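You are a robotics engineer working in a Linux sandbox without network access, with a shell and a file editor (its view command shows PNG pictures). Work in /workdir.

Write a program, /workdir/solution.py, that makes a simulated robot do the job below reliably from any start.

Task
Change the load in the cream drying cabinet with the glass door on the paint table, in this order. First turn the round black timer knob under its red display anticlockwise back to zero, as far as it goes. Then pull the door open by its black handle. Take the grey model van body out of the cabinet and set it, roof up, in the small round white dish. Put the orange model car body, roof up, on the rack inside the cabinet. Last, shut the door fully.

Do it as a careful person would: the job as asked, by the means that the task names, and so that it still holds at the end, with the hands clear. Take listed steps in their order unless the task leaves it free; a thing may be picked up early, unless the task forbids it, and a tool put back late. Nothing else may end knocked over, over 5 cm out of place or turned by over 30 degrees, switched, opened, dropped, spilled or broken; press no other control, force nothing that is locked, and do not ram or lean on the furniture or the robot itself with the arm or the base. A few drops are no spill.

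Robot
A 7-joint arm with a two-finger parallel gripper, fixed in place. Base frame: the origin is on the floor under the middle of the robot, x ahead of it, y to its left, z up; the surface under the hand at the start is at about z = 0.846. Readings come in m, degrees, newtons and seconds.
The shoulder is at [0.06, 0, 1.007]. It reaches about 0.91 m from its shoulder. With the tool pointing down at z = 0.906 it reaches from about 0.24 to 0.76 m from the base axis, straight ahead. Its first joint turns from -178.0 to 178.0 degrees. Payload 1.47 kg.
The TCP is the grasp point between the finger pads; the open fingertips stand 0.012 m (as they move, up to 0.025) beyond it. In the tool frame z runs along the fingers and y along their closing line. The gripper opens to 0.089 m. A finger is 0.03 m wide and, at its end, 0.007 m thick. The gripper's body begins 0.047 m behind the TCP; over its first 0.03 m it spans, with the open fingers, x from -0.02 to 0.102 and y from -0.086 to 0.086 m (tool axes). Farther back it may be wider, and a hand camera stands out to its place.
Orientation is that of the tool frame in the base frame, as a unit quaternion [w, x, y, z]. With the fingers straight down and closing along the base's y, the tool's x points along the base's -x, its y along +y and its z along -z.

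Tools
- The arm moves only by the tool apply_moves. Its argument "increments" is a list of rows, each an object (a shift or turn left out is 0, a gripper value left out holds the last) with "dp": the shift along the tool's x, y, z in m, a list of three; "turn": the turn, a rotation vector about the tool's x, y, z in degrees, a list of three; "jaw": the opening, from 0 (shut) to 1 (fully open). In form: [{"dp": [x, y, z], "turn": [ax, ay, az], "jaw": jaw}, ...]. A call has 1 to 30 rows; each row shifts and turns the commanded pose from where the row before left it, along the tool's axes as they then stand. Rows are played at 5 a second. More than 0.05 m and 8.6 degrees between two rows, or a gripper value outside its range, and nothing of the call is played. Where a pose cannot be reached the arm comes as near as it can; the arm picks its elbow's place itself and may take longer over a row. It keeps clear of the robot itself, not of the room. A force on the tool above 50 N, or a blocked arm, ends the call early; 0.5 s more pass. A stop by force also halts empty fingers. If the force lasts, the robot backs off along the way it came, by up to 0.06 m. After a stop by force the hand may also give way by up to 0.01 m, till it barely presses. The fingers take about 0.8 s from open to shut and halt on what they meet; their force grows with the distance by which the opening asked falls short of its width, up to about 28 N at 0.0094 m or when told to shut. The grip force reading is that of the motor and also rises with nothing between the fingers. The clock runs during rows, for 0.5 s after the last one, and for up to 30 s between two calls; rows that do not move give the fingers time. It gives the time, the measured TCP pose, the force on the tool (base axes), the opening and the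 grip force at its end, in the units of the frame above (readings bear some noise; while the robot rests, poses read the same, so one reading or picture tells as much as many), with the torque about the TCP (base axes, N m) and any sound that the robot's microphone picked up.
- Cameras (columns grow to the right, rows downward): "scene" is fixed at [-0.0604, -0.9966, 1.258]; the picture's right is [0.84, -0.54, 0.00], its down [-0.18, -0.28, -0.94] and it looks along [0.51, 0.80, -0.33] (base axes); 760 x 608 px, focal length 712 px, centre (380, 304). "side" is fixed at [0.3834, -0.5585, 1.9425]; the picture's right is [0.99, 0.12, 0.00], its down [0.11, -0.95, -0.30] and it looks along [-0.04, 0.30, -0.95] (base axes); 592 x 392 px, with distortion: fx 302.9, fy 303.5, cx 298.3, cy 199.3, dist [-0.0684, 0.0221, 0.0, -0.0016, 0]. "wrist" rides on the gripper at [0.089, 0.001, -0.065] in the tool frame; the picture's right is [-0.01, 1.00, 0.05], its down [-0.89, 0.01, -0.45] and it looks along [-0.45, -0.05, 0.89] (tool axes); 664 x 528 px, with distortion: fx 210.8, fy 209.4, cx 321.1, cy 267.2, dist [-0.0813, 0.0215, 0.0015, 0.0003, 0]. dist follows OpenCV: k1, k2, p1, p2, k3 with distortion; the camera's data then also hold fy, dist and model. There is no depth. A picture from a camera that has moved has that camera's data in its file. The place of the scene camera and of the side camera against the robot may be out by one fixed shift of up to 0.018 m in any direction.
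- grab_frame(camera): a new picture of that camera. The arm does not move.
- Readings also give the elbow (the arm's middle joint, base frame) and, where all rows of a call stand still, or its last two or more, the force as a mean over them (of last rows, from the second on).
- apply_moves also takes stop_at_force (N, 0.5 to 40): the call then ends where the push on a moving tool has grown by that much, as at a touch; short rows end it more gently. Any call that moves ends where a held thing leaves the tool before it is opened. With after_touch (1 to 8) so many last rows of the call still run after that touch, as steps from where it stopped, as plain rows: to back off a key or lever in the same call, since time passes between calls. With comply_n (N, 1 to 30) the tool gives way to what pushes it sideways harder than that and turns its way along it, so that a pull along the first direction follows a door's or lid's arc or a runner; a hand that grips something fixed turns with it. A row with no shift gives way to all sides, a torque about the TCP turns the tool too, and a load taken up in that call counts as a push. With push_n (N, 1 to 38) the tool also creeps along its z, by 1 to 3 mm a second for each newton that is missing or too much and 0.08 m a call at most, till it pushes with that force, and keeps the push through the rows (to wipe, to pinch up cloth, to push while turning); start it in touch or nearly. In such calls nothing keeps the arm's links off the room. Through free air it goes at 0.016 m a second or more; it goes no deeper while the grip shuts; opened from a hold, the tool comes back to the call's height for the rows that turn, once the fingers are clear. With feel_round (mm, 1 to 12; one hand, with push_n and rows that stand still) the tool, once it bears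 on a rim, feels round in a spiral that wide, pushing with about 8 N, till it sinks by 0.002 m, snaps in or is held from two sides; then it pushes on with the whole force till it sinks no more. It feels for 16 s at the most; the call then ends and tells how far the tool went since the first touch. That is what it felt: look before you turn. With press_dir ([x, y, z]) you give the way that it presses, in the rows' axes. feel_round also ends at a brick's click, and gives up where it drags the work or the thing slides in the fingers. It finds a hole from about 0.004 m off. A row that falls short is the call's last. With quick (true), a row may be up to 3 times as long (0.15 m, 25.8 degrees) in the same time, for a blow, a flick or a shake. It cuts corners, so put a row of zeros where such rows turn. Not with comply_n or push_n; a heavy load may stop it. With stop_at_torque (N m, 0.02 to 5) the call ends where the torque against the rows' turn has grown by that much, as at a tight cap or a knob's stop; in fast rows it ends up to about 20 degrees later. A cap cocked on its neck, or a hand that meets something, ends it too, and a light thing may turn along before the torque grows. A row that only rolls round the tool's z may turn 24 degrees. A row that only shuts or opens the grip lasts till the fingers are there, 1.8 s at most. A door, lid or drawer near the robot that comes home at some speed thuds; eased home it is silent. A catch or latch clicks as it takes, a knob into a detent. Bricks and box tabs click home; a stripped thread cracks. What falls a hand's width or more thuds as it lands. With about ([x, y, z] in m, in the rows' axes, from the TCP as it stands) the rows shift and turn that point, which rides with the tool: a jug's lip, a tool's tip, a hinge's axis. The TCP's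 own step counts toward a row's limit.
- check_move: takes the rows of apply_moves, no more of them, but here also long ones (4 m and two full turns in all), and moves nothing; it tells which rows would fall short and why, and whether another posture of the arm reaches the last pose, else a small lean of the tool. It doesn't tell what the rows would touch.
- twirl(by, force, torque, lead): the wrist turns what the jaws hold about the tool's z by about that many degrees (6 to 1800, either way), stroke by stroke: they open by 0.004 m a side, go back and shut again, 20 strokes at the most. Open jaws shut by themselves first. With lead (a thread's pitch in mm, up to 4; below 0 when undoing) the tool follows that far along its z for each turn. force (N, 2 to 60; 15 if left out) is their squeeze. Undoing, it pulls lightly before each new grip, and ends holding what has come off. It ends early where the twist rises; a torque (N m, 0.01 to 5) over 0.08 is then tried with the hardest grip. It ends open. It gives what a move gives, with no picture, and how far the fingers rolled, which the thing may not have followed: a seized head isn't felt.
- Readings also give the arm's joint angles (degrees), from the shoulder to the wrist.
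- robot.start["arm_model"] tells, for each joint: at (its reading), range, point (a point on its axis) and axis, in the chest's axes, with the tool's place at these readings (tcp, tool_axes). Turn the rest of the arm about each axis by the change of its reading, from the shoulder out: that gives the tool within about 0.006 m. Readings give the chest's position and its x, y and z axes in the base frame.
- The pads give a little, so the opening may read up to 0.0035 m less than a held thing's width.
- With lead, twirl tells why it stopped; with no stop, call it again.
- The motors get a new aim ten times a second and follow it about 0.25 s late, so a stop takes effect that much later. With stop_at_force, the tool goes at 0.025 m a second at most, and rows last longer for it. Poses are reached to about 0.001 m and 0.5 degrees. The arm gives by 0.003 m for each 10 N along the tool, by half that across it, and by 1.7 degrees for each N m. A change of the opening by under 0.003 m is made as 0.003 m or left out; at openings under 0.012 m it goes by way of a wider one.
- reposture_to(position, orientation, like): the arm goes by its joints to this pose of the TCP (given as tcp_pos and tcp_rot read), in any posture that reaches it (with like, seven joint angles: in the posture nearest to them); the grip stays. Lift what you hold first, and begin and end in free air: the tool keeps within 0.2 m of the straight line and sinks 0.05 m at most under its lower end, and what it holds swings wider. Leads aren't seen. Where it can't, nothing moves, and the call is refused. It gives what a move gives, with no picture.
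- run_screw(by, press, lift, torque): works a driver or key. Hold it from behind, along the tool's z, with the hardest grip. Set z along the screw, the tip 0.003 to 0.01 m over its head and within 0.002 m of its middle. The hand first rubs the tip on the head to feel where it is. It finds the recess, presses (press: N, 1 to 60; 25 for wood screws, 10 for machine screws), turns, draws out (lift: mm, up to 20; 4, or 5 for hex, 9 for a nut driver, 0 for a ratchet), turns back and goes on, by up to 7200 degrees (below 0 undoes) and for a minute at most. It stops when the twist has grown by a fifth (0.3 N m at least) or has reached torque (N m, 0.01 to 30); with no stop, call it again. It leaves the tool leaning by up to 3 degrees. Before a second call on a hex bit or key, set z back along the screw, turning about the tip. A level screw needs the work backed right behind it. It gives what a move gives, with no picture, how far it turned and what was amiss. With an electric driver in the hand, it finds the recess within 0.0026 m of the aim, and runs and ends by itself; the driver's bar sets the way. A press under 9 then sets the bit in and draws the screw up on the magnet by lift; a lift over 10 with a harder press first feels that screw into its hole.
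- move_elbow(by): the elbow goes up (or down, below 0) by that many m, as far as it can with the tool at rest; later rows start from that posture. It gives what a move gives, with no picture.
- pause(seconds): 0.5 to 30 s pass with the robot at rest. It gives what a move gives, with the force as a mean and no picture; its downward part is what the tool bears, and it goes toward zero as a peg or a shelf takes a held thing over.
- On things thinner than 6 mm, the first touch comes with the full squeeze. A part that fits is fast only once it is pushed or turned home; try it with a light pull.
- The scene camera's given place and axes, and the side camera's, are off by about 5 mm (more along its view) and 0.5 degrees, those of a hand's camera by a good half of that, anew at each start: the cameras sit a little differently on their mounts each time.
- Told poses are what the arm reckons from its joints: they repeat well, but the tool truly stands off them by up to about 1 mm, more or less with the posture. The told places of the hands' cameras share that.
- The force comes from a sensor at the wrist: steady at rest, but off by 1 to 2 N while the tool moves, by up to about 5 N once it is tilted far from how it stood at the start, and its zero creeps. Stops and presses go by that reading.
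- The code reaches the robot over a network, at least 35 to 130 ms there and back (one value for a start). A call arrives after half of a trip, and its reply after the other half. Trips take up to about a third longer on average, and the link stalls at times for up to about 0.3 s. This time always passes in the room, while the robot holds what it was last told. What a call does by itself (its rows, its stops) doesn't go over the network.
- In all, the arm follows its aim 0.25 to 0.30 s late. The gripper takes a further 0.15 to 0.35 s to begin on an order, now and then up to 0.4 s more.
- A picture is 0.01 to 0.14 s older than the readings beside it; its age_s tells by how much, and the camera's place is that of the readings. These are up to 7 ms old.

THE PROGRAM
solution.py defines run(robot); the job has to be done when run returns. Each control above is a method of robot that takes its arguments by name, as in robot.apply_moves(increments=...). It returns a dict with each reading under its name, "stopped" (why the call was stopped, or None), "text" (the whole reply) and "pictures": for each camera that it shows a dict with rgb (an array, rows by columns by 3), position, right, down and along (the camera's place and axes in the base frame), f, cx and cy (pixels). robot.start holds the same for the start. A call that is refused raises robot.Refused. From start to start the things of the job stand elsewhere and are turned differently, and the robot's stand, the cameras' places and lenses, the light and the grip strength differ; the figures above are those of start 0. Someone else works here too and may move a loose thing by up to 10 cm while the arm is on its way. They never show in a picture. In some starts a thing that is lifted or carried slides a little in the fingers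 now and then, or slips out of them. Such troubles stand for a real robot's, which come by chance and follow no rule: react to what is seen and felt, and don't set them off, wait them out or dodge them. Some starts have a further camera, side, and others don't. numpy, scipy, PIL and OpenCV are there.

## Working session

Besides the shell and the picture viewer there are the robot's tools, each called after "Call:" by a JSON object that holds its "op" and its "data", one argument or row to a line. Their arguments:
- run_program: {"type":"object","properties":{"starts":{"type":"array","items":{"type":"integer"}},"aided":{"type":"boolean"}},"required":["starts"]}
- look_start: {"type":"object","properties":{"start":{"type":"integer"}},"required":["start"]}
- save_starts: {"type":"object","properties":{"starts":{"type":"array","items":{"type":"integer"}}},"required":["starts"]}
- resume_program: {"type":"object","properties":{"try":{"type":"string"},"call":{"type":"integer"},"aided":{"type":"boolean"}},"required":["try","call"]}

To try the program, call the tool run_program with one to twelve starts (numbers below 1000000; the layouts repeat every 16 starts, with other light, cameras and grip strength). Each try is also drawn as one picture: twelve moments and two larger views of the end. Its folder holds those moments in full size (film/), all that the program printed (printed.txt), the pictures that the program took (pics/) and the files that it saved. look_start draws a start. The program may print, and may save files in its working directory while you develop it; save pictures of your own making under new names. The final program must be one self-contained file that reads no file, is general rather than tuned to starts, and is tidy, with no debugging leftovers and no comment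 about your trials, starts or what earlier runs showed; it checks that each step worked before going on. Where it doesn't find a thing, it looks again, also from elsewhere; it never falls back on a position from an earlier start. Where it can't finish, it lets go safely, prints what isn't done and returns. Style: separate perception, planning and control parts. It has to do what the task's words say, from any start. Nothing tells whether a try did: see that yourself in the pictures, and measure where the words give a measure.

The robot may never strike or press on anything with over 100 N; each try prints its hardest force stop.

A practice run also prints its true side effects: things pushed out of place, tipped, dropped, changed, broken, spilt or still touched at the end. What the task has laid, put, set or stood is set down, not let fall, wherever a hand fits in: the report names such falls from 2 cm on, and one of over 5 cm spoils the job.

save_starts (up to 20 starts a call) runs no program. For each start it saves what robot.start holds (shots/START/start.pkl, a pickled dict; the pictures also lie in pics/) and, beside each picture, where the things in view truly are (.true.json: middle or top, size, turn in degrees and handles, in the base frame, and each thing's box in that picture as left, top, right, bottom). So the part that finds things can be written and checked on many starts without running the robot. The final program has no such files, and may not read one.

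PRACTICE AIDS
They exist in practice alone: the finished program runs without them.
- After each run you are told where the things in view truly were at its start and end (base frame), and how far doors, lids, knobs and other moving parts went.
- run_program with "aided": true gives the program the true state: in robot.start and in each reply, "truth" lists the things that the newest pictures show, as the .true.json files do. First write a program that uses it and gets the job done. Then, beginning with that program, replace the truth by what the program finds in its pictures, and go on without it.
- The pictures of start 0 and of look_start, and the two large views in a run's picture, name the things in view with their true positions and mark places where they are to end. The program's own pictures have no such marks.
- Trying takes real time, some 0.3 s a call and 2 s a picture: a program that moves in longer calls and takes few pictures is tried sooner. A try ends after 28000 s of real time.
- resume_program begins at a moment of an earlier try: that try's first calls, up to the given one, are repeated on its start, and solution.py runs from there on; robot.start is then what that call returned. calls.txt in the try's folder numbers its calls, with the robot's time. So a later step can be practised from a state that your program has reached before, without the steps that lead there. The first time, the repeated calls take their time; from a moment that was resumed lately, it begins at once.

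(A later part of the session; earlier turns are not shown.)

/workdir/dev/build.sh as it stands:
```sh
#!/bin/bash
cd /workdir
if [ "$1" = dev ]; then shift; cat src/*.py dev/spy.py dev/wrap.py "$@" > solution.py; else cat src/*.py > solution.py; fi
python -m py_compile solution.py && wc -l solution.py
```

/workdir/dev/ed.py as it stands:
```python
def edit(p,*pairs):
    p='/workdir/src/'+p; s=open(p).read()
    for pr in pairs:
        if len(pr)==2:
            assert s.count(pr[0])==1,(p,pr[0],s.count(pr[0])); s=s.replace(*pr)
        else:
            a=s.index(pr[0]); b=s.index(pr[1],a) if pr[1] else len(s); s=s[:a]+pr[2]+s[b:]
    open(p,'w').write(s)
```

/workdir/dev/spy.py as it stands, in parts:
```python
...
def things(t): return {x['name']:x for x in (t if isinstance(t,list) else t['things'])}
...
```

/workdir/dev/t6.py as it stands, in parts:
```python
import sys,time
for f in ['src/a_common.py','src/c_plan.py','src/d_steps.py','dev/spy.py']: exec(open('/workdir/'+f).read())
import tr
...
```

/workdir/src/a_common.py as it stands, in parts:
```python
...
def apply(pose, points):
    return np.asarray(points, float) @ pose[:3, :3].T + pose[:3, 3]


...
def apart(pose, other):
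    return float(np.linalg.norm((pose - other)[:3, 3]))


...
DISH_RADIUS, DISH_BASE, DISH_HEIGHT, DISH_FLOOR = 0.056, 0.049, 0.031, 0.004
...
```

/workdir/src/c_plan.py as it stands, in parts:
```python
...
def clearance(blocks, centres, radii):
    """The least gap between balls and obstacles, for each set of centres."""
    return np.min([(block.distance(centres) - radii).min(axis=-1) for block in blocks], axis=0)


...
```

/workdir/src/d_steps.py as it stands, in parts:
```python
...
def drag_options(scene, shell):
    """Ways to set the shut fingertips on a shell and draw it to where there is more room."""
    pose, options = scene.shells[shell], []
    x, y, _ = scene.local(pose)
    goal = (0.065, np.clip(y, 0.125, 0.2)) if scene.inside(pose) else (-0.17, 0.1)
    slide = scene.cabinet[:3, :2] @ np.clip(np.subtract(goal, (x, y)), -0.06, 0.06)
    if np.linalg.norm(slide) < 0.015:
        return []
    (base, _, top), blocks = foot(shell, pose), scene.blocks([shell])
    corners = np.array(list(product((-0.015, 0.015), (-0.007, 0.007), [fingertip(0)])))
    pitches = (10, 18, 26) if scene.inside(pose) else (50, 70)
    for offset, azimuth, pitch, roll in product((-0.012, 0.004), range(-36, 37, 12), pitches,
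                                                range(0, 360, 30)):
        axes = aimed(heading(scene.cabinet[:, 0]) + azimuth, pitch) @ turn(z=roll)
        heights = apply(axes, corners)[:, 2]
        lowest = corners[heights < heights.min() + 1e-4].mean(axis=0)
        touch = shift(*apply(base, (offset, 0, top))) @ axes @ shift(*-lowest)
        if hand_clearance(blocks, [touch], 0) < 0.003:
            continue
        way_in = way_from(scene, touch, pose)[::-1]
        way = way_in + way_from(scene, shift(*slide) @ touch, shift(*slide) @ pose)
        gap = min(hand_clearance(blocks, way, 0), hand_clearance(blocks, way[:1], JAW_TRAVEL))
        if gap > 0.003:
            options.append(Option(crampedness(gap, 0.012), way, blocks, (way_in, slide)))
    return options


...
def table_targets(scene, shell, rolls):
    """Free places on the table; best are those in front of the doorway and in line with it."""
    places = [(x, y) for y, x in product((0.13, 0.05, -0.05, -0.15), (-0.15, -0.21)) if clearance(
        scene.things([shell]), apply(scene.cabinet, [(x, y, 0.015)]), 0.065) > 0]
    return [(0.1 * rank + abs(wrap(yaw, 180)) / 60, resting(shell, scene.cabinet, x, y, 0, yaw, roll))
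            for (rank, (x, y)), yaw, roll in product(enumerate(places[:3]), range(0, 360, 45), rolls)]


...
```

```bash
cd /workdir/dev && cat > e1.py <<'E'
from ed import edit
edit('d_steps.py',
("""    if np.linalg.norm(slide) < 0.015:
        return []""","""    if np.linalg.norm(slide) < 0.015 or apart(pose, scene.dish) < DISH_RADIUS:
        return []"""),
("""    places = [(x, y) for y, x in product((0.13, 0.05, -0.05, -0.15), (-0.15, -0.21)) if clearance(
        scene.things([shell]), apply(scene.cabinet, [(x, y, 0.015)]), 0.065) > 0]
""","""    grid = [(x, y) for y in (0.13, 0.05, -0.05, -0.15) for x in (-0.15, -0.21)]
    grid += [(x, y) for x in (-0.18, -0.25, -0.11) for y in (0.18, 0.09, 0, -0.1, -0.22)]
    places = [(x, y) for x, y in grid if clearance(
        scene.things([shell]), apply(scene.cabinet, [(x, y, 0.015)]), 0.065) > 0]
"""))
E
python e1.py && cd .. && dev/build.sh dev && cd dev && cat pc.py | head -30; cat spy.py wrap.py
```

```text
2003 solution.py
import sys,time,glob,pickle
sys.path.insert(0,'/workdir/dev')
for f in sorted(glob.glob('/workdir/src/[abcd]*.py'))+['/workdir/dev/spy.py']: exec(compile(open(f).read(),f,'exec'))
from show import loadrun,mont
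import tr
def rpose(r):
    P=shift(*r['tcp_pos']); P[:3,:3]=Rotation.from_quat(np.roll(r['tcp_rot'],-1)).as_matrix(); return P
def mkview(p,mount=np.eye(4),r=None):
    if p.get('cam','wrist')!='wrist': return View(p)
    r=r or p['reading']; v=View(p); v.pose=v.told@mount; b=hand_balls(r['grip_width']); b=b[(np.abs(b[:,0])<.03)&(b[:,2]>-.1)]
    v.mask(apply(rpose(r),b[:,:3]),b[:,3]); return v
def err(true,pose):
    d=inverse(true)@pose; return np.r_[d[:3,3]*1e3,heading(d[:,0])].round(1)
def draw(v,items,scale=1,im=None):
    im=cv2.resize(np.clip(v.rgb[:,:,::-1]*(0.6+0.4*v.free[...,None])*220/np.percentile(v.rgb,97),0,255).astype(np.uint8),None,fx=scale,fy=scale,interpolation=cv2.INTER_CUBIC)
    for o,pose,blocks in items:
        px,vec,f=(x[0] for x in traces(v,o,pose[None])); f&=v.sees(apply(pose,o[:,0]),blocks)
        for a,b in zip(px[f],vec[f]):
            cv2.line(im,tuple(((a-b*.2+.5)*scale*16-8).astype(int)),tuple(((a+b*.2+.5)*scale*16-8).astype(int)),(0,255,0),1,cv2.LINE_AA,4)
    return im
def alltruth(pics):
    T={}
    for p in pics[::-1]: T.update(things(p['truth']))
    return T
RUNS=[d.split('/')[-1] for d in sorted(glob.glob('/workdir/runs/00[67]_*'))]

import pickle, time
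class Spy:
    def __init__(s,r,quiet=False): s.r=r; s.start=r.start; s.Refused=r.Refused; s.log=[]; s.pics=[]; s.last=r.start; s.tag=''; s.n=0; s.quiet=quiet
    def __getattr__(s,name):
        def f(**k):
            s.n+=1
            try: L=getattr(s.r,name)(**k)
            except s.r.Refused as e: print(f'  #{s.n}',name,'REFUSED',np.round(s.last['joint angles']),np.round(k.get('like',0)),str(e)[:30]); raise
            if name=='grab_frame':
                d=dict(L['pictures'][k['camera']]); d.update(cam=k['camera'],tag=s.tag,n=s.n,truth=L.get('truth'),reading={a:b for a,b in s.last.items() if a not in('pictures','truth')}); s.pics.append(d)
            elif 'tcp_pos' in L:
                s.last=L; s.log.append((name,k,{a:b for a,b in L.items() if a!='pictures'}))
                std=('stopped','text','t','tcp_pos','tcp_rot','contact_force','ft_torque','grip_width','finger_force','joint angles','elbow','chest position','chest axes','truth','pictures',"joints allow a turn about the tool's z of")
                if L['stopped'] or 'heard' in L or 'out of reach' in L['text']: print(f'  #{s.n}',(L['stopped'] or '')[:70],L.get('heard',''),'OUT OF REACH'*('out of reach' in L['text']))
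                print(f'  #{s.n}',name[:5],L['t'],L['tcp_pos'],'q',[round(x) for x in L['joint angles']],'F',L['contact_force'],'T',L['ft_torque'],'w',L['grip_width'],L['finger_force'],L['stopped'] or '',{a:b for a,b in L.items() if a not in std} or '', 'dq %.1f'%np.abs(np.array(k['like'])-L['joint angles']).max() if 'like' in k else '',file=open('calls.log','a'))
            return L
        return f
    def save(s): pickle.dump((s.log,s.pics),open('data.pkl','wb')); pickle.dump(s.start,open('start.pkl','wb'))
def things(t): return {x['name']:x for x in (t if isinstance(t,list) else t['things'])}
def true_cab(T):
    k=np.array(T['drying cabinet timer']['pivot']); h=np.array(T['drying cabinet door']['pivot'])
    return shift(*k-[0,0,.12])@turn(z=heading(h-k)-heading((-.015,.295)))@shift(.001)


NAMES={VAN:'primed van body shell',CAR:'wagon body shell'}
import sys
_T={}; _S=[]
def _wrap(cls,name,after=None,before=None):
    f=getattr(cls,name)
    def g(self,*a):
        if before: print(name.upper(),before(self,*a))
        _S.append(name); _R.tag='/'.join(_S)
        try: r=f(self,*a)
        finally: _S.pop(); _R.tag='/'.join(_S)
        if _R.pics and _R.pics[-1]['truth']:
            for p in _R.pics[-3:]: _T.update(things(p['truth']))
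        if after: print(name,'p%d'%(len(_R.pics)-1),after(self,r,*a))
        return r
    setattr(cls,name,g)
def _sh(s,sh):
    p=s.scene.shells[sh]; o=f'{sh.name} {s.scene.local(p).round(3)} yaw {wrap(heading(p[:,0])-heading(s.scene.cabinet[:,0])):.0f} roll {roll_of(p)} up {p[2,2]:.2f}'
    t=_T.get(NAMES[sh])
    if t: o+=f' ERR {(s.scene.cabinet[:3,:3].T@(p[:3,3]-t["centre"])*1e3).round(1)} {wrap(heading(p[:,0])-t["yaw"]):.0f} tilt {t["tilt"]}'
    return o
def _now(n): return _T.get('drying cabinet '+n,{}).get('now')
def _cab(s):
    if not _T: return s.scene.cabinet[:3,3].round(4)
    d=inverse(true_cab(_T))@s.scene.cabinet; return f'ERR {np.r_[d[:3,3]*1e3,heading(d[:,0])].round(1)}'
_wrap(Scout,'locate_cabinet',lambda s,r:(pickle.dump((s.scene.cabinet,s.mount),open('cab.pkl','wb')),f'{_cab(s)} door {s.scene.door:.1f} {_now("door")}')[1])
_wrap(Scout,'survey',lambda s,r:f'dish {s.scene.local(s.scene.dish).round(3)} '+(_sh(s,CAR) if CAR in s.scene.shells else 'NO CAR'))
_wrap(Scout,'locate_shell',lambda s,r,sh:_sh(s,sh))
_wrap(Scout,'still_there',lambda s,r,sh:f'{r} '+_sh(s,sh).partition('ERR')[2])
_wrap(Scout,'locate_door',lambda s,r:f'{s.scene.door:.1f} {_now("door")}')
_wrap(Scout,'knob_setting',lambda s,r:f'{r} {_now("timer")}')
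_wrap(Scout,'dish_moved',lambda s,r:r)
_wrap(Job,'turn_knob',lambda s,r,*a:r)
_wrap(Job,'lead_handle',lambda s,r,*a:f'{r} {s.scene.door:.1f}')
_wrap(Job,'pick',lambda s,r,*a:r,lambda s,sh,p:f'#{_R.n} {sh.name} pitch {np.degrees(np.arcsin(min(1,-p.grip.pick[2,2]))):.0f} w {p.grip.width} cost {p.grip.cost:.2f} to {s.scene.local(p.target).round(3)}')
_wrap(Job,'set_down',lambda s,r,*a:r)
_wrap(Job,'drag',None,lambda s,w,sl:sl.round(3))
_wrap(Job,'let_go',None,lambda s:s.loaded)
_wrap(Job,'replan',lambda s,r,*a:r and s.scene.local(r.target).round(3))
_gl=Scout.glance
def glance(s):
    v=_gl(s); _R.pics[-1].update(door=s.scene.door,cab=s.scene.cabinet,pose=v.pose,dev=s.arm.deviation,state=pickle.dumps((s.scene.__dict__|{'shells':{k.name:p for k,p in s.scene.shells.items()}},s.mount,s.arm.zero_errors))); return v
Scout.glance=glance
_ss=search_shell
def search_shell(*a):
    r=_ss(*a); print('   rating',r and round(r.rating,2),len(a[0])); return r
_reach=Pilot.reach
def reach(s,o):
    t=time.process_time(); r=_reach(s,o); t=time.process_time()-t
    if r is None or t>8: print('   reach',r is not None,len(o),'%.0fs'%t)
    return r
Pilot.reach=reach
_run=run
def run(robot):
    global _R
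    _R=R=Spy(robot,True); t=time.process_time()
    out=sys.stdout; sys.stdout=open('out.log','w',buffering=1)
    try: _run(R)
    finally: R.save(); sys.stdout=out; print(*[l for l in open('out.log') if l.startswith('Stopped')],end=''); print('cpu',round(time.process_time()-t),'pics',len(R.pics))
```

```bash
cd /workdir/dev && OMP_NUM_THREADS=1 timeout 500 python fz.py vD "[7,23,39,55]" v
```

```text
vD 7 dish [-0.16 -0.2 ] (-0.163 -0.194 1 90) [0] F(-0.250 -0.100 0 90) E(-0.250 -0.100 0 0) F(-0.158 -0.203 1 0)
vD 23 dish [-0.16 -0.2 ] (-0.156 -0.212 46 110) [0] F(-0.250 -0.100 0 90) E(-0.250 -0.100 0 0) F(-0.158 -0.203 1 0)
vD 39 dish [-0.16 -0.2 ] (-0.165 -0.206 48 -90) [0] F(-0.250 -0.100 0 -90) E(-0.180 0.180 0 0) F(-0.158 -0.203 1 0)
vD 55 dish [-0.16 -0.2 ] (-0.148 -0.208 78 180) [0] F(-0.250 0.180 0 180) E(-0.250 -0.100 0 110) E(-0.250 -0.100 0 0) F(-0.158 -0.203 1 0)
vD {3: 3, 4: 1} 28s
```

Call:
{"op": "run_program", "data": {
  "starts": [320,323,326,327,329,330]
}}

```text
start 320: the program ran to its end; ended at 376 s after 184 calls; force stops 0; side effects: none; picture: runs/017_start320/film.png
truly, at the start (base frame, m): drying cabinet timer middle [0.619, -0.307, 0.966], turned to 60.0 degrees (shut 0.0, open 100.0); drying cabinet door middle [0.602, -0.14, 0.971], turned to 0.0 degrees (shut 0.0, open 110.0); primed van body shell middle [0.654, -0.167, 0.934], turned 6.0 degrees; decal dish middle [0.555, -0.585, 0.862], turned 96.0 degrees; wagon body shell middle [0.356, -0.593, 0.856], turned 28.0 degrees; drying cabinet rack top [0.701, -0.132, 0.92], turned -84.0 degrees; bare race car body shell middle [0.329, 0.172, 0.854], turned 26.0 degrees; tank relief valve middle [0.612, 0.185, 0.918], slid to -0.0 (shut 0.0,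 open 0.008); compressor switch middle [0.624, 0.297, 1.018], turned to -12.0 degrees (shut -12.0, open 12.0); bare coupe body shell middle [0.301, 0.25, 0.855], turned 16.0 degrees
truly, at the end (base frame, m): drying cabinet timer middle [0.619, -0.307, 0.966], turned to 0.0 degrees (shut 0.0, open 100.0); drying cabinet door middle [0.602, -0.14, 0.971], turned to 0.0 degrees (shut 0.0, open 110.0); primed van body shell middle [0.553, -0.584, 0.864], turned -174.0 degrees; decal dish middle [0.555, -0.585, 0.862], turned 96.0 degrees; wagon body shell middle [0.702, -0.142, 0.93], turned 5.0 degrees; drying cabinet rack top [0.701, -0.132, 0.92], turned -84.0 degrees; drying cabinet middle [0.725, -0.17, 0.964], turned -84.0 degrees; drying cabinet start button middle [0.627, -0.323, 0.896], slid to -0.0 (shut 0.0, open 0.002); paint jar middle [0.871, -0.21, 1.293], turned -81.0 degrees; paint jar middle [0.855, -0.106, 1.293], turned -83.0 degrees; paint jar middle [0.871, -0.157, 1.293], turned -38.0 degrees; paint jar middle [0.878, -0.261, 1.293], turned -66.0 degrees; paint jar cap middle [0.871, -0.21, 1.316], turned -81.0 degrees; paint jar middle [0.872, -0.314, 1.293], turned -79.0 degrees; drying cabinet plug middle [0.903, -0.283, 1.147], turned -84.0 degrees; paint jar cap middle [0.855, -0.106, 1.316], turned -83.0 degrees
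truly, parts that move: drying cabinet timer turns from 0 (shut) to 100 (open) degrees: 60 at the start, 0 to 60.1 on the way, 0 at the end; drying cabinet door turns from 0 (shut) to 110 (open) degrees: 0 at the start, 0 to 92 on the way, 0 at the end; tank relief valve slides from 0 (shut) to 8 (open) mm: -0 at the start, -0 to -0 on the way, -0 at the end; compressor switch turns from -12 (shut) to 12 (open) degrees: -12 at the start, -12 to -12 on the way, -12 at the end; drying cabinet start button slides from 0 (shut) to 2 (open) mm: -0 at the start, -0 to -0 on the way, -0 at the end; ultrasonic start button slides from 0 (shut) to 2 (open) mm: -0 at the start, -0 to -0 on the way, -0 at the end; airbrush trigger slides from 0 (shut) to 4 (open) mm: -0 at the start, -0 to -0 on the way, -0 at the end; compressor fan turns from 0 (shut) to 360 (open) degrees: 0 at the start, 0 to 0 on the way, 0 at the end
cpu 40 pics 38

start 323: the program ran to its end; ended at 333 s after 159 calls; force stops 0; side effects: none; picture: runs/017_start323/film.png
truly, at the start (base frame, m): drying cabinet timer middle [0.655, 0.195, 0.961], turned to 60.0 degrees (shut 0.0, open 100.0); drying cabinet door middle [0.521, 0.301, 0.966], turned to 12.4 degrees (shut 0.0, open 110.0); primed van body shell middle [0.601, 0.328, 0.928], turned 42.0 degrees; decal dish middle [0.626, -0.171, 0.856], turned -142.0 degrees; wagon body shell middle [0.392, 0.138, 0.85], turned 122.0 degrees; drying cabinet rack top [0.618, 0.384, 0.915], turned -48.0 degrees; drying cabinet start button middle [0.671, 0.187, 0.891], slid to -0.0 (shut 0.0, open 0.002)
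truly, at the end (base frame, m): drying cabinet timer middle [0.655, 0.195, 0.961], turned to 0.0 degrees (shut 0.0, open 100.0); drying cabinet door middle [0.543, 0.319, 0.966], turned to 0.0 degrees (shut 0.0, open 110.0); primed van body shell middle [0.628, -0.172, 0.858], turned 3.0 degrees; decal dish middle [0.626, -0.171, 0.856], turned -142.0 degrees; wagon body shell middle [0.626, 0.377, 0.924], turned 42.0 degrees; drying cabinet rack top [0.618, 0.384, 0.915], turned -48.0 degrees; drying cabinet middle [0.66, 0.367, 0.958], turned -48.0 degrees; drying cabinet start button middle [0.671, 0.187, 0.891], slid to -0.0 (shut 0.0, open 0.002); paint jar middle [0.793, 0.418, 1.288], turned -64.0 degrees; paint jar cap middle [0.793, 0.418, 1.311], turned -64.0 degrees; paint jar middle [0.868, 0.343, 1.288], turned -56.0 degrees; drying cabinet plug middle [0.87, 0.382, 1.141], turned -48.0 degrees; paint jar middle [0.843, 0.389, 1.288], turned -37.0 degrees; paint jar middle [0.774, 0.466, 1.288], turned -44.0 degrees; paint jar cap middle [0.868, 0.343, 1.311], turned -56.0 degrees; paint jar cap middle [0.843, 0.389, 1.311], turned -37.0 degrees
truly, parts that move: drying cabinet timer turns from 0 (shut) to 100 (open) degrees: 60 at the start, -0 to 60.2 on the way, 0 at the end; drying cabinet door turns from 0 (shut) to 110 (open) degrees: 12.4 at the start, -0 to 92.1 on the way, 0 at the end; drying cabinet start button slides from 0 (shut) to 2 (open) mm: -0 at the start, -0 to -0 on the way, -0 at the end; tank relief valve slides from 0 (shut) to 8 (open) mm: -0 at the start, -0 to -0 on the way, -0 at the end; ultrasonic start button slides from 0 (shut) to 2 (open) mm: -0 at the start, -0 to -0 on the way, -0 at the end; compressor switch turns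 from -12 (shut) to 12 (open) degrees: -12 at the start, -12 to -12 on the way, -12 at the end
cpu 38 pics 34

start 326: the program ran to its end; ended at 350 s after 173 calls; force stops 0; side effects: none; picture: runs/017_start326/film.png
truly, at the start (base frame, m): drying cabinet timer middle [0.395, -0.547, 0.965], turned to 60.0 degrees (shut 0.0, open 100.0); drying cabinet door middle [0.49, -0.405, 0.97], turned to 11.5 degrees (shut 0.0, open 110.0); primed van body shell middle [0.523, -0.481, 0.932], turned -43.0 degrees; decal dish middle [0.227, -0.564, 0.86], turned -35.0 degrees; wagon body shell middle [0.103, -0.451, 0.854], turned 5.0 degrees; drying cabinet rack top [0.58, -0.493, 0.919], turned -133.0 degrees; drying cabinet start button middle [0.388, -0.563, 0.895], slid to -0.0 (shut 0.0, open 0.002)
truly, at the end (base frame, m): drying cabinet timer middle [0.395, -0.547, 0.965], turned to 0.2 degrees (shut 0.0, open 100.0); drying cabinet door middle [0.508, -0.424, 0.97], turned to 0.0 degrees (shut 0.0, open 110.0); primed van body shell middle [0.225, -0.562, 0.862], turned -83.0 degrees; decal dish middle [0.227, -0.564, 0.86], turned -35.0 degrees; wagon body shell middle [0.559, -0.488, 0.928], turned 137.0 degrees; drying cabinet rack top [0.58, -0.493, 0.919], turned -133.0 degrees; drying cabinet middle [0.567, -0.536, 0.962], turned -133.0 degrees; drying cabinet start button middle [0.388, -0.563, 0.895], slid to -0.0 (shut 0.0, open 0.002); paint jar middle [0.592, -0.704, 1.292], turned -158.0 degrees; paint jar middle [0.63, -0.667, 1.292], turned -128.0 degrees; paint jar cap middle [0.592, -0.704, 1.315], turned -158.0 degrees; paint jar cap middle [0.63, -0.667, 1.315], turned -128.0 degrees; paint jar middle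 [0.557, -0.744, 1.292], turned -145.0 degrees; paint jar middle [0.67, -0.636, 1.292], turned -85.0 degrees; drying cabinet plug middle [0.6, -0.745, 1.145], turned -133.0 degrees; paint jar cap middle [0.557, -0.744, 1.315], turned -145.0 degrees
truly, parts that move: drying cabinet timer turns from 0 (shut) to 100 (open) degrees: 60 at the start, 0 to 60.1 on the way, 0.2 at the end; drying cabinet door turns from 0 (shut) to 110 (open) degrees: 11.5 at the start, -0 to 92.3 on the way, 0 at the end; drying cabinet start button slides from 0 (shut) to 2 (open) mm: -0 at the start, -0 to -0 on the way, -0 at the end; tank relief valve slides from 0 (shut) to 8 (open) mm: -0 at the start, -0 to -0 on the way, -0 at the end; compressor switch turns from -12 (shut) to 12 (open) degrees: -12 at the start, -12 to -12 on the way, -12 at the end; ultrasonic start button slides from 0 (shut) to 2 (open) mm: -0 at the start, -0 to -0 on the way, -0 at the end; airbrush trigger slides from 0 (shut) to 4 (open) mm: -0 at the start, -0 to -0 on the way, -0 at the end; compressor fan turns from 0 (shut) to 360 (open) degrees: 0 at the start, 0 to 0 on the way, 0 at the end
cpu 38 pics 34

start 327: the program ran to its end; ended at 383 s after 189 calls; force stops 0; side effects: none; picture: runs/017_start327/film.png
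truly, at the start (base frame, m): drying cabinet timer middle [0.66, -0.19, 0.976], turned to 60.0 degrees (shut 0.0, open 100.0); drying cabinet door middle [0.664, -0.023, 0.981], turned to 0.0 degrees (shut 0.0, open 110.0); primed van body shell middle [0.713, -0.057, 0.943], turned -2.0 degrees; decal dish middle [0.507, -0.389, 0.871], turned -34.0 degrees; wagon body shell middle [0.485, -0.138, 0.865], turned 82.0 degrees; drying cabinet rack top [0.764, -0.028, 0.93], turned -92.0 degrees; bare race car body shell middle [0.435, 0.323, 0.863], turned 18.0 degrees; bare coupe body shell middle [0.418, 0.403, 0.864], turned 8.0 degrees; tank relief valve middle [0.718, 0.298, 0.928], slid to -0.0 (shut 0.0, open 0.008); compressor switch middle [0.744, 0.408, 1.027], turned to -12.0 degrees (shut -12.0, open 12.0); airbrush trigger middle [0.482, 0.533, 0.956], slid to -0.0 (shut 0.0, open 0.004); airbrush middle [0.482, 0.535, 0.901], turned 178.0 degrees; air hose middle [0.642, 0.468, 0.868]; compressor middle [0.806, 0.381, 0.979], turned -92.0 degrees; compressor fan middle [0.81, 0.463, 1.036], turned to 0.0 degrees (shut 0.0, open 360.0)
truly, at the end (base frame, m): drying cabinet timer middle [0.66, -0.19, 0.976], turned to 0.1 degrees (shut 0.0, open 100.0); drying cabinet door middle [0.664, -0.023, 0.981], turned to 0.0 degrees (shut 0.0, open 110.0); primed van body shell middle [0.508, -0.389, 0.873], turned -2.0 degrees; decal dish middle [0.507, -0.389, 0.871], turned -34.0 degrees; wagon body shell middle [0.763, -0.038, 0.939], turned -1.0 degrees; drying cabinet rack top [0.764, -0.028, 0.93], turned -92.0 degrees; drying cabinet middle [0.783, -0.069, 0.973], turned -92.0 degrees; drying cabinet start button middle [0.665, -0.207, 0.906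], slid to -0.0 (shut 0.0, open 0.002); paint jar middle [0.913, -0.124, 1.303], turned -95.0 degrees; paint jar middle [0.912, -0.178, 1.303], turned -113.0 degrees; paint jar cap middle [0.913, -0.124, 1.326], turned -95.0 degrees; paint jar cap middle [0.912, -0.178, 1.326], turned -113.0 degrees; paint jar middle [0.925, -0.074, 1.303], turned -95.0 degrees; paint jar middle [0.913, -0.23, 1.303], turned -96.0 degrees; drying cabinet plug middle [0.944, -0.204, 1.156], turned -92.0 degrees; paint jar cap middle [0.925, -0.074, 1.326], turned -95.0 degrees
truly, parts that move: drying cabinet timer turns from 0 (shut) to 100 (open) degrees: 60 at the start, 0.1 to 60 on the way, 0.1 at the end; drying cabinet door turns from 0 (shut) to 110 (open) degrees: 0 at the start, 0 to 92.2 on the way, 0 at the end; tank relief valve slides from 0 (shut) to 8 (open) mm: -0 at the start, -0 to -0 on the way, -0 at the end; compressor switch turns from -12 (shut) to 12 (open) degrees: -12 at the start, -12 to -12 on the way, -12 at the end; airbrush trigger slides from 0 (shut) to 4 (open) mm: -0 at the start, -0 to -0 on the way, -0 at the end; compressor fan turns from 0 (shut) to 360 (open) degrees: 0 at the start, 0 to 0 on the way, 0 at the end; drying cabinet start button slides from 0 (shut) to 2 (open) mm: -0 at the start, -0 to -0 on the way, -0 at the end; ultrasonic start button slides from 0 (shut) to 2 (open) mm: -0 at the start, -0 to -0 on the way, -0 at the end
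cpu 48 pics 38

start 329: the program ran to its end; ended at 345 s after 180 calls; force stops 0; side effects: none; picture: runs/017_start329/film.png
truly, at the start (base frame, m): drying cabinet timer middle [0.66, -0.133, 0.967], turned to 60.0 degrees (shut 0.0, open 100.0); drying cabinet door middle [0.659, 0.034, 0.972], turned to 0.0 degrees (shut 0.0, open 110.0); primed van body shell middle [0.709, 0.002, 0.935], turned 0.0 degrees; decal dish middle [0.532, -0.374, 0.863], turned 151.0 degrees; wagon body shell middle [0.394, -0.015, 0.857], turned 39.0 degrees; drying cabinet rack top [0.758, 0.033, 0.921], turned -90.0 degrees; bare race car body shell middle [0.418, 0.372, 0.855], turned 20.0 degrees; bare coupe body shell middle [0.398, 0.452, 0.856], turned 10.0 degrees; tank relief valve middle [0.701, 0.357, 0.919], slid to -0.0 (shut 0.0, open 0.008); airbrush trigger middle [0.458, 0.584, 0.948], slid to -0.0 (shut 0.0, open 0.004); compressor switch middle [0.723, 0.467, 1.019], turned to -12.0 degrees (shut -12.0, open 12.0)
truly, at the end (base frame, m): drying cabinet timer middle [0.66, -0.133, 0.967], turned to 0.2 degrees (shut 0.0, open 100.0); drying cabinet door middle [0.659, 0.034, 0.972], turned to 0.0 degrees (shut 0.0, open 110.0); primed van body shell middle [0.533, -0.375, 0.865], turned -19.0 degrees; decal dish middle [0.532, -0.374, 0.863], turned 151.0 degrees; wagon body shell middle [0.759, 0.022, 0.931], turned 0.0 degrees; drying cabinet rack top [0.758, 0.033, 0.921], turned -90.0 degrees; drying cabinet middle [0.779, -0.007, 0.965], turned -90.0 degrees; drying cabinet start button middle [0.666, -0.15, 0.897], slid to -0.0 (shut 0.0, open 0.002); paint jar middle [0.92, -0.061, 1.294], turned -86.0 degrees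; paint jar middle [0.917, -0.008, 1.294], turned -89.0 degrees; paint jar middle [0.924, -0.112, 1.294], turned -50.0 degrees; paint jar cap middle [0.92, -0.061, 1.318], turned -86.0 degrees; drying cabinet plug middle [0.945, -0.137, 1.148], turned -90.0 degrees; paint jar cap middle [0.917, -0.008, 1.318], turned -89.0 degrees; paint jar middle [0.921, -0.165, 1.294], turned -75.0 degrees; paint jar cap middle [0.924, -0.112, 1.318], turned -50.0 degrees
truly, parts that move: drying cabinet timer turns from 0 (shut) to 100 (open) degrees: 60 at the start, 0.2 to 60 on the way, 0.2 at the end; drying cabinet door turns from 0 (shut) to 110 (open) degrees: 0 at the start, 0 to 92.1 on the way, 0 at the end; tank relief valve slides from 0 (shut) to 8 (open) mm: -0 at the start, -0 to -0 on the way, -0 at the end; airbrush trigger slides from 0 (shut) to 4 (open) mm: -0 at the start, -0 to -0 on the way, -0 at the end; compressor switch turns from -12 (shut) to 12 (open) degrees: -12 at the start, -12 to -12 on the way, -12 at the end; drying cabinet start button slides from 0 (shut) to 2 (open) mm: -0 at the start, -0 to -0 on the way, -0 at the end; ultrasonic start button slides from 0 (shut) to 2 (open) mm: -0 at the start, -0 to -0 on the way, -0 at the end
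cpu 37 pics 34

start 330: the program ran to its end; ended at 341 s after 166 calls; force stops 0; side effects: none; picture: runs/017_start330/film.png
truly, at the start (base frame, m): drying cabinet timer middle [0.644, -0.094, 0.962], turned to 60.0 degrees (shut 0.0, open 100.0); drying cabinet door middle [0.627, 0.072, 0.967], turned to 0.0 degrees (shut 0.0, open 110.0); primed van body shell middle [0.679, 0.045, 0.93], turned 6.0 degrees; decal dish middle [0.515, -0.393, 0.857], turned -9.0 degrees; wagon body shell middle [0.425, 0.007, 0.851], turned 132.0 degrees; drying cabinet rack top [0.726, 0.08, 0.916], turned -84.0 degrees; drying cabinet start button middle [0.652, -0.11, 0.892], slid to -0.0 (shut 0.0, open 0.002); drying cabinet middle [0.75, 0.042, 0.959], turned -84.0 degrees; paint jar middle [0.885, 0.054, 1.289], turned -92.0 degrees
truly, at the end (base frame, m): drying cabinet timer middle [0.644, -0.094, 0.962], turned to 0.0 degrees (shut 0.0, open 100.0); drying cabinet door middle [0.627, 0.072, 0.967], turned to 0.0 degrees (shut 0.0, open 110.0); primed van body shell middle [0.515, -0.393, 0.86], turned -34.0 degrees; decal dish middle [0.515, -0.393, 0.857], turned -9.0 degrees; wagon body shell middle [0.728, 0.07, 0.925], turned 5.0 degrees; drying cabinet rack top [0.726, 0.08, 0.916], turned -84.0 degrees; drying cabinet middle [0.75, 0.042, 0.959], turned -84.0 degrees; drying cabinet start button middle [0.652, -0.11, 0.892], slid to -0.0 (shut 0.0, open 0.002); paint jar middle [0.885, 0.054, 1.289], turned -92.0 degrees; paint jar middle [0.902, -0.049, 1.289], turned -96.0 degrees; paint jar middle [0.903, 0.005, 1.289], turned -68.0 degrees; paint jar cap middle [0.885, 0.054, 1.312], turned -92.0 degrees; paint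 jar middle [0.903, -0.101, 1.289], turned -92.0 degrees; drying cabinet plug middle [0.928, -0.071, 1.142], turned -84.0 degrees; paint jar cap middle [0.902, -0.049, 1.312], turned -96.0 degrees; paint jar cap middle [0.903, 0.005, 1.312], turned -68.0 degrees
truly, parts that move: drying cabinet timer turns from 0 (shut) to 100 (open) degrees: 60 at the start, -0 to 60 on the way, 0 at the end; drying cabinet door turns from 0 (shut) to 110 (open) degrees: 0 at the start, 0 to 91.8 on the way, 0 at the end; drying cabinet start button slides from 0 (shut) to 2 (open) mm: -0 at the start, -0 to -0 on the way, -0 at the end; tank relief valve slides from 0 (shut) to 8 (open) mm: -0 at the start, -0 to -0 on the way, -0 at the end; ultrasonic start button slides from 0 (shut) to 2 (open) mm: -0 at the start, -0 to -0 on the way, -0 at the end; compressor switch turns from -12 (shut) to 12 (open) degrees: -12 at the start, -12 to -12 on the way, -12 at the end
cpu 39 pics 34
```

```bash
cd /workdir && python dev/sm.py 017 && cat runs/017_start323/out.log | cut -c1-160
```

```text
320 k d van41 SLIP van52 car47 car22 d
323 k d van41 car47 car22 d
326 k d van41 car47 car30 d
327 k d van41 car47 moved car52 car22 d
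329 k d van41 car52 car22 d
330 R k d van41 car47 car22 d
locate_cabinet p6 [0.6622 0.2008 0.8408] door 12.5 None
   rating 0.78 2
survey p8 dish [-0.276 -0.253  0.   ] car [-0.244  0.133  0.009] yaw 80 roll 0 up 1.00
knob_setting p9 58.0 None
  #31  click 
  #32 stopped in row 18: the torque grew by the amount asked; the commanded  click 
turn_knob p9 True
knob_setting p10 0.0 None
locate_door p11 12.4 None
lead_handle p11 False 92.0
locate_door p12 91.9 None
   rating 1.02 2
locate_shell p14 van [0.039 0.135 0.088] yaw -1 roll 0 up 1.00
PICK #62 van pitch 41 w 0.03 cost 0.34 to [-0.277 -0.253  0.018]
still_there p15 True 
still_there p16 True 
pick p16 True
dish_moved p17 False
  #75 stopped in row 14: the force on the tool changed by as much as was ask  
set_down p17 True
   rating 0.92 2
locate_shell p19 van [-0.276 -0.253  0.018] yaw -38 roll 0 up 1.00
   rating 0.94 2
locate_shell p21 car [-0.243  0.134  0.009] yaw 80 roll 0 up 1.00
   reach False 0 0s
PICK #95 car pitch 47 w 0.029 cost 0.48 to [0.033 0.155 0.084]
still_there p22 True 
still_there p23 True 
pick p23 True
  #104 stopped in row 11: the force on the tool changed by as much as was ask  
set_down p23 True
   rating 0.72 2
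locate_shell p25 car [0.034 0.156 0.084] yaw 0 roll 0 up 1.00
PICK #119 car pitch 22 w 0.029 cost 0.00 to [0.09  0.155 0.084]
still_there p26 True 
still_there p27 True 
pick p27 True
  #129 stopped in row 12: the force on the tool changed by as much as was ask  
set_down p27 True
   rating 0.74 2
locate_shell p29 car [0.092 0.154 0.084] yaw -1 roll 0 up 1.00
   rating 0.92 2
locate_shell p31 van [-0.275 -0.254  0.018] yaw -38 roll 0 up 1.00
locate_door p32 92.0 None
  #154 stopped in row 16: the force on the tool changed by as much as was ask click 
lead_handle p32 True 0.0
locate_door p33 -0.1 None
```

View /workdir/runs/017_start323/film.png

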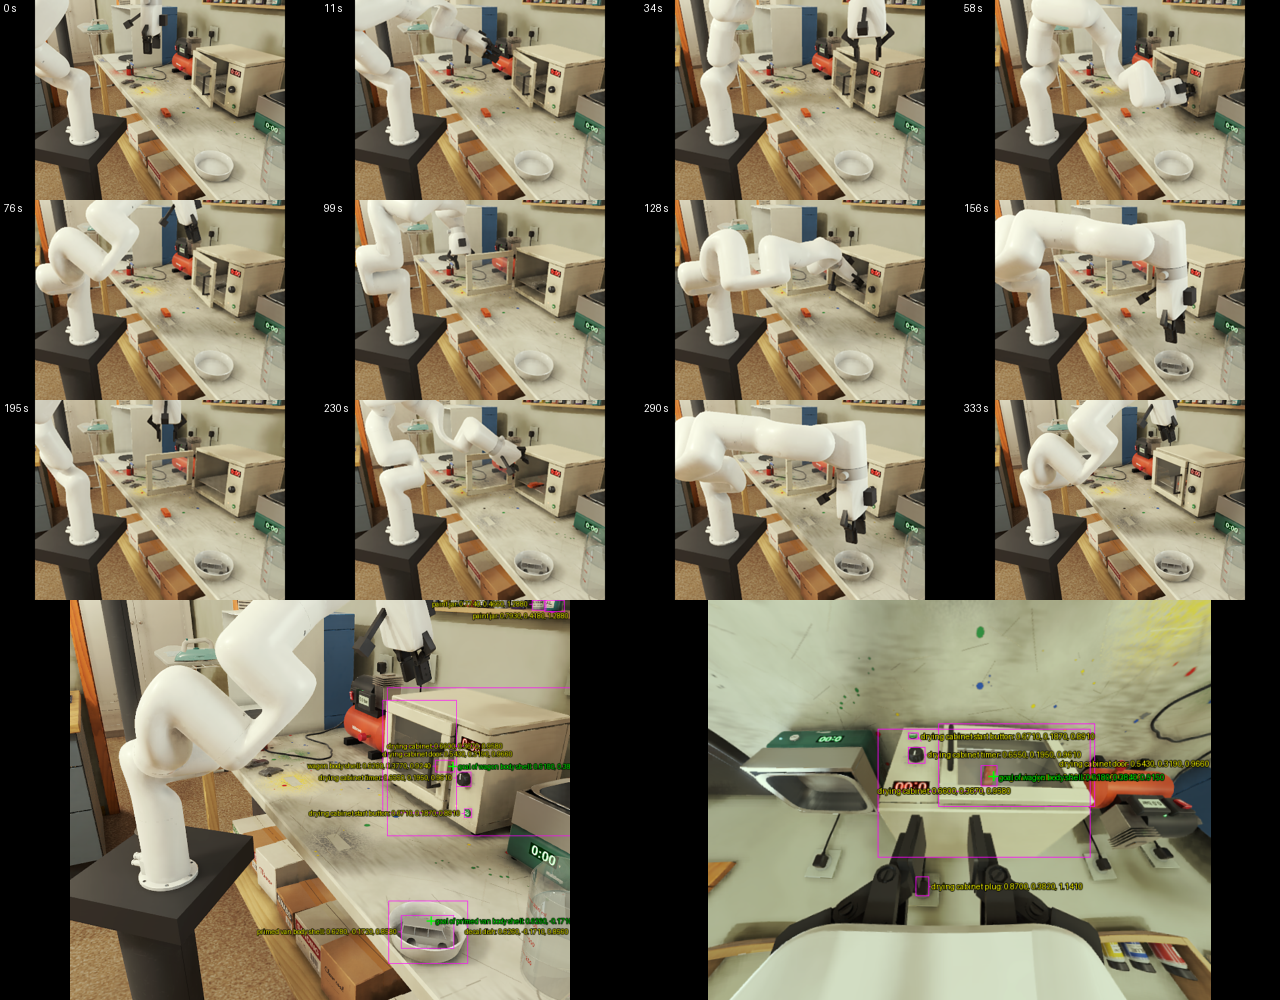

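```bash
cd /workdir && sed -i "s/'pics',len(R.pics))/'pics',len(R.pics),'MB',__import__('resource').getrusage(0).ru_maxrss\/\/1024)/" dev/wrap.py && dev/build.sh dev && cp -r src src_bak2
```

```text
2003 solution.py
```

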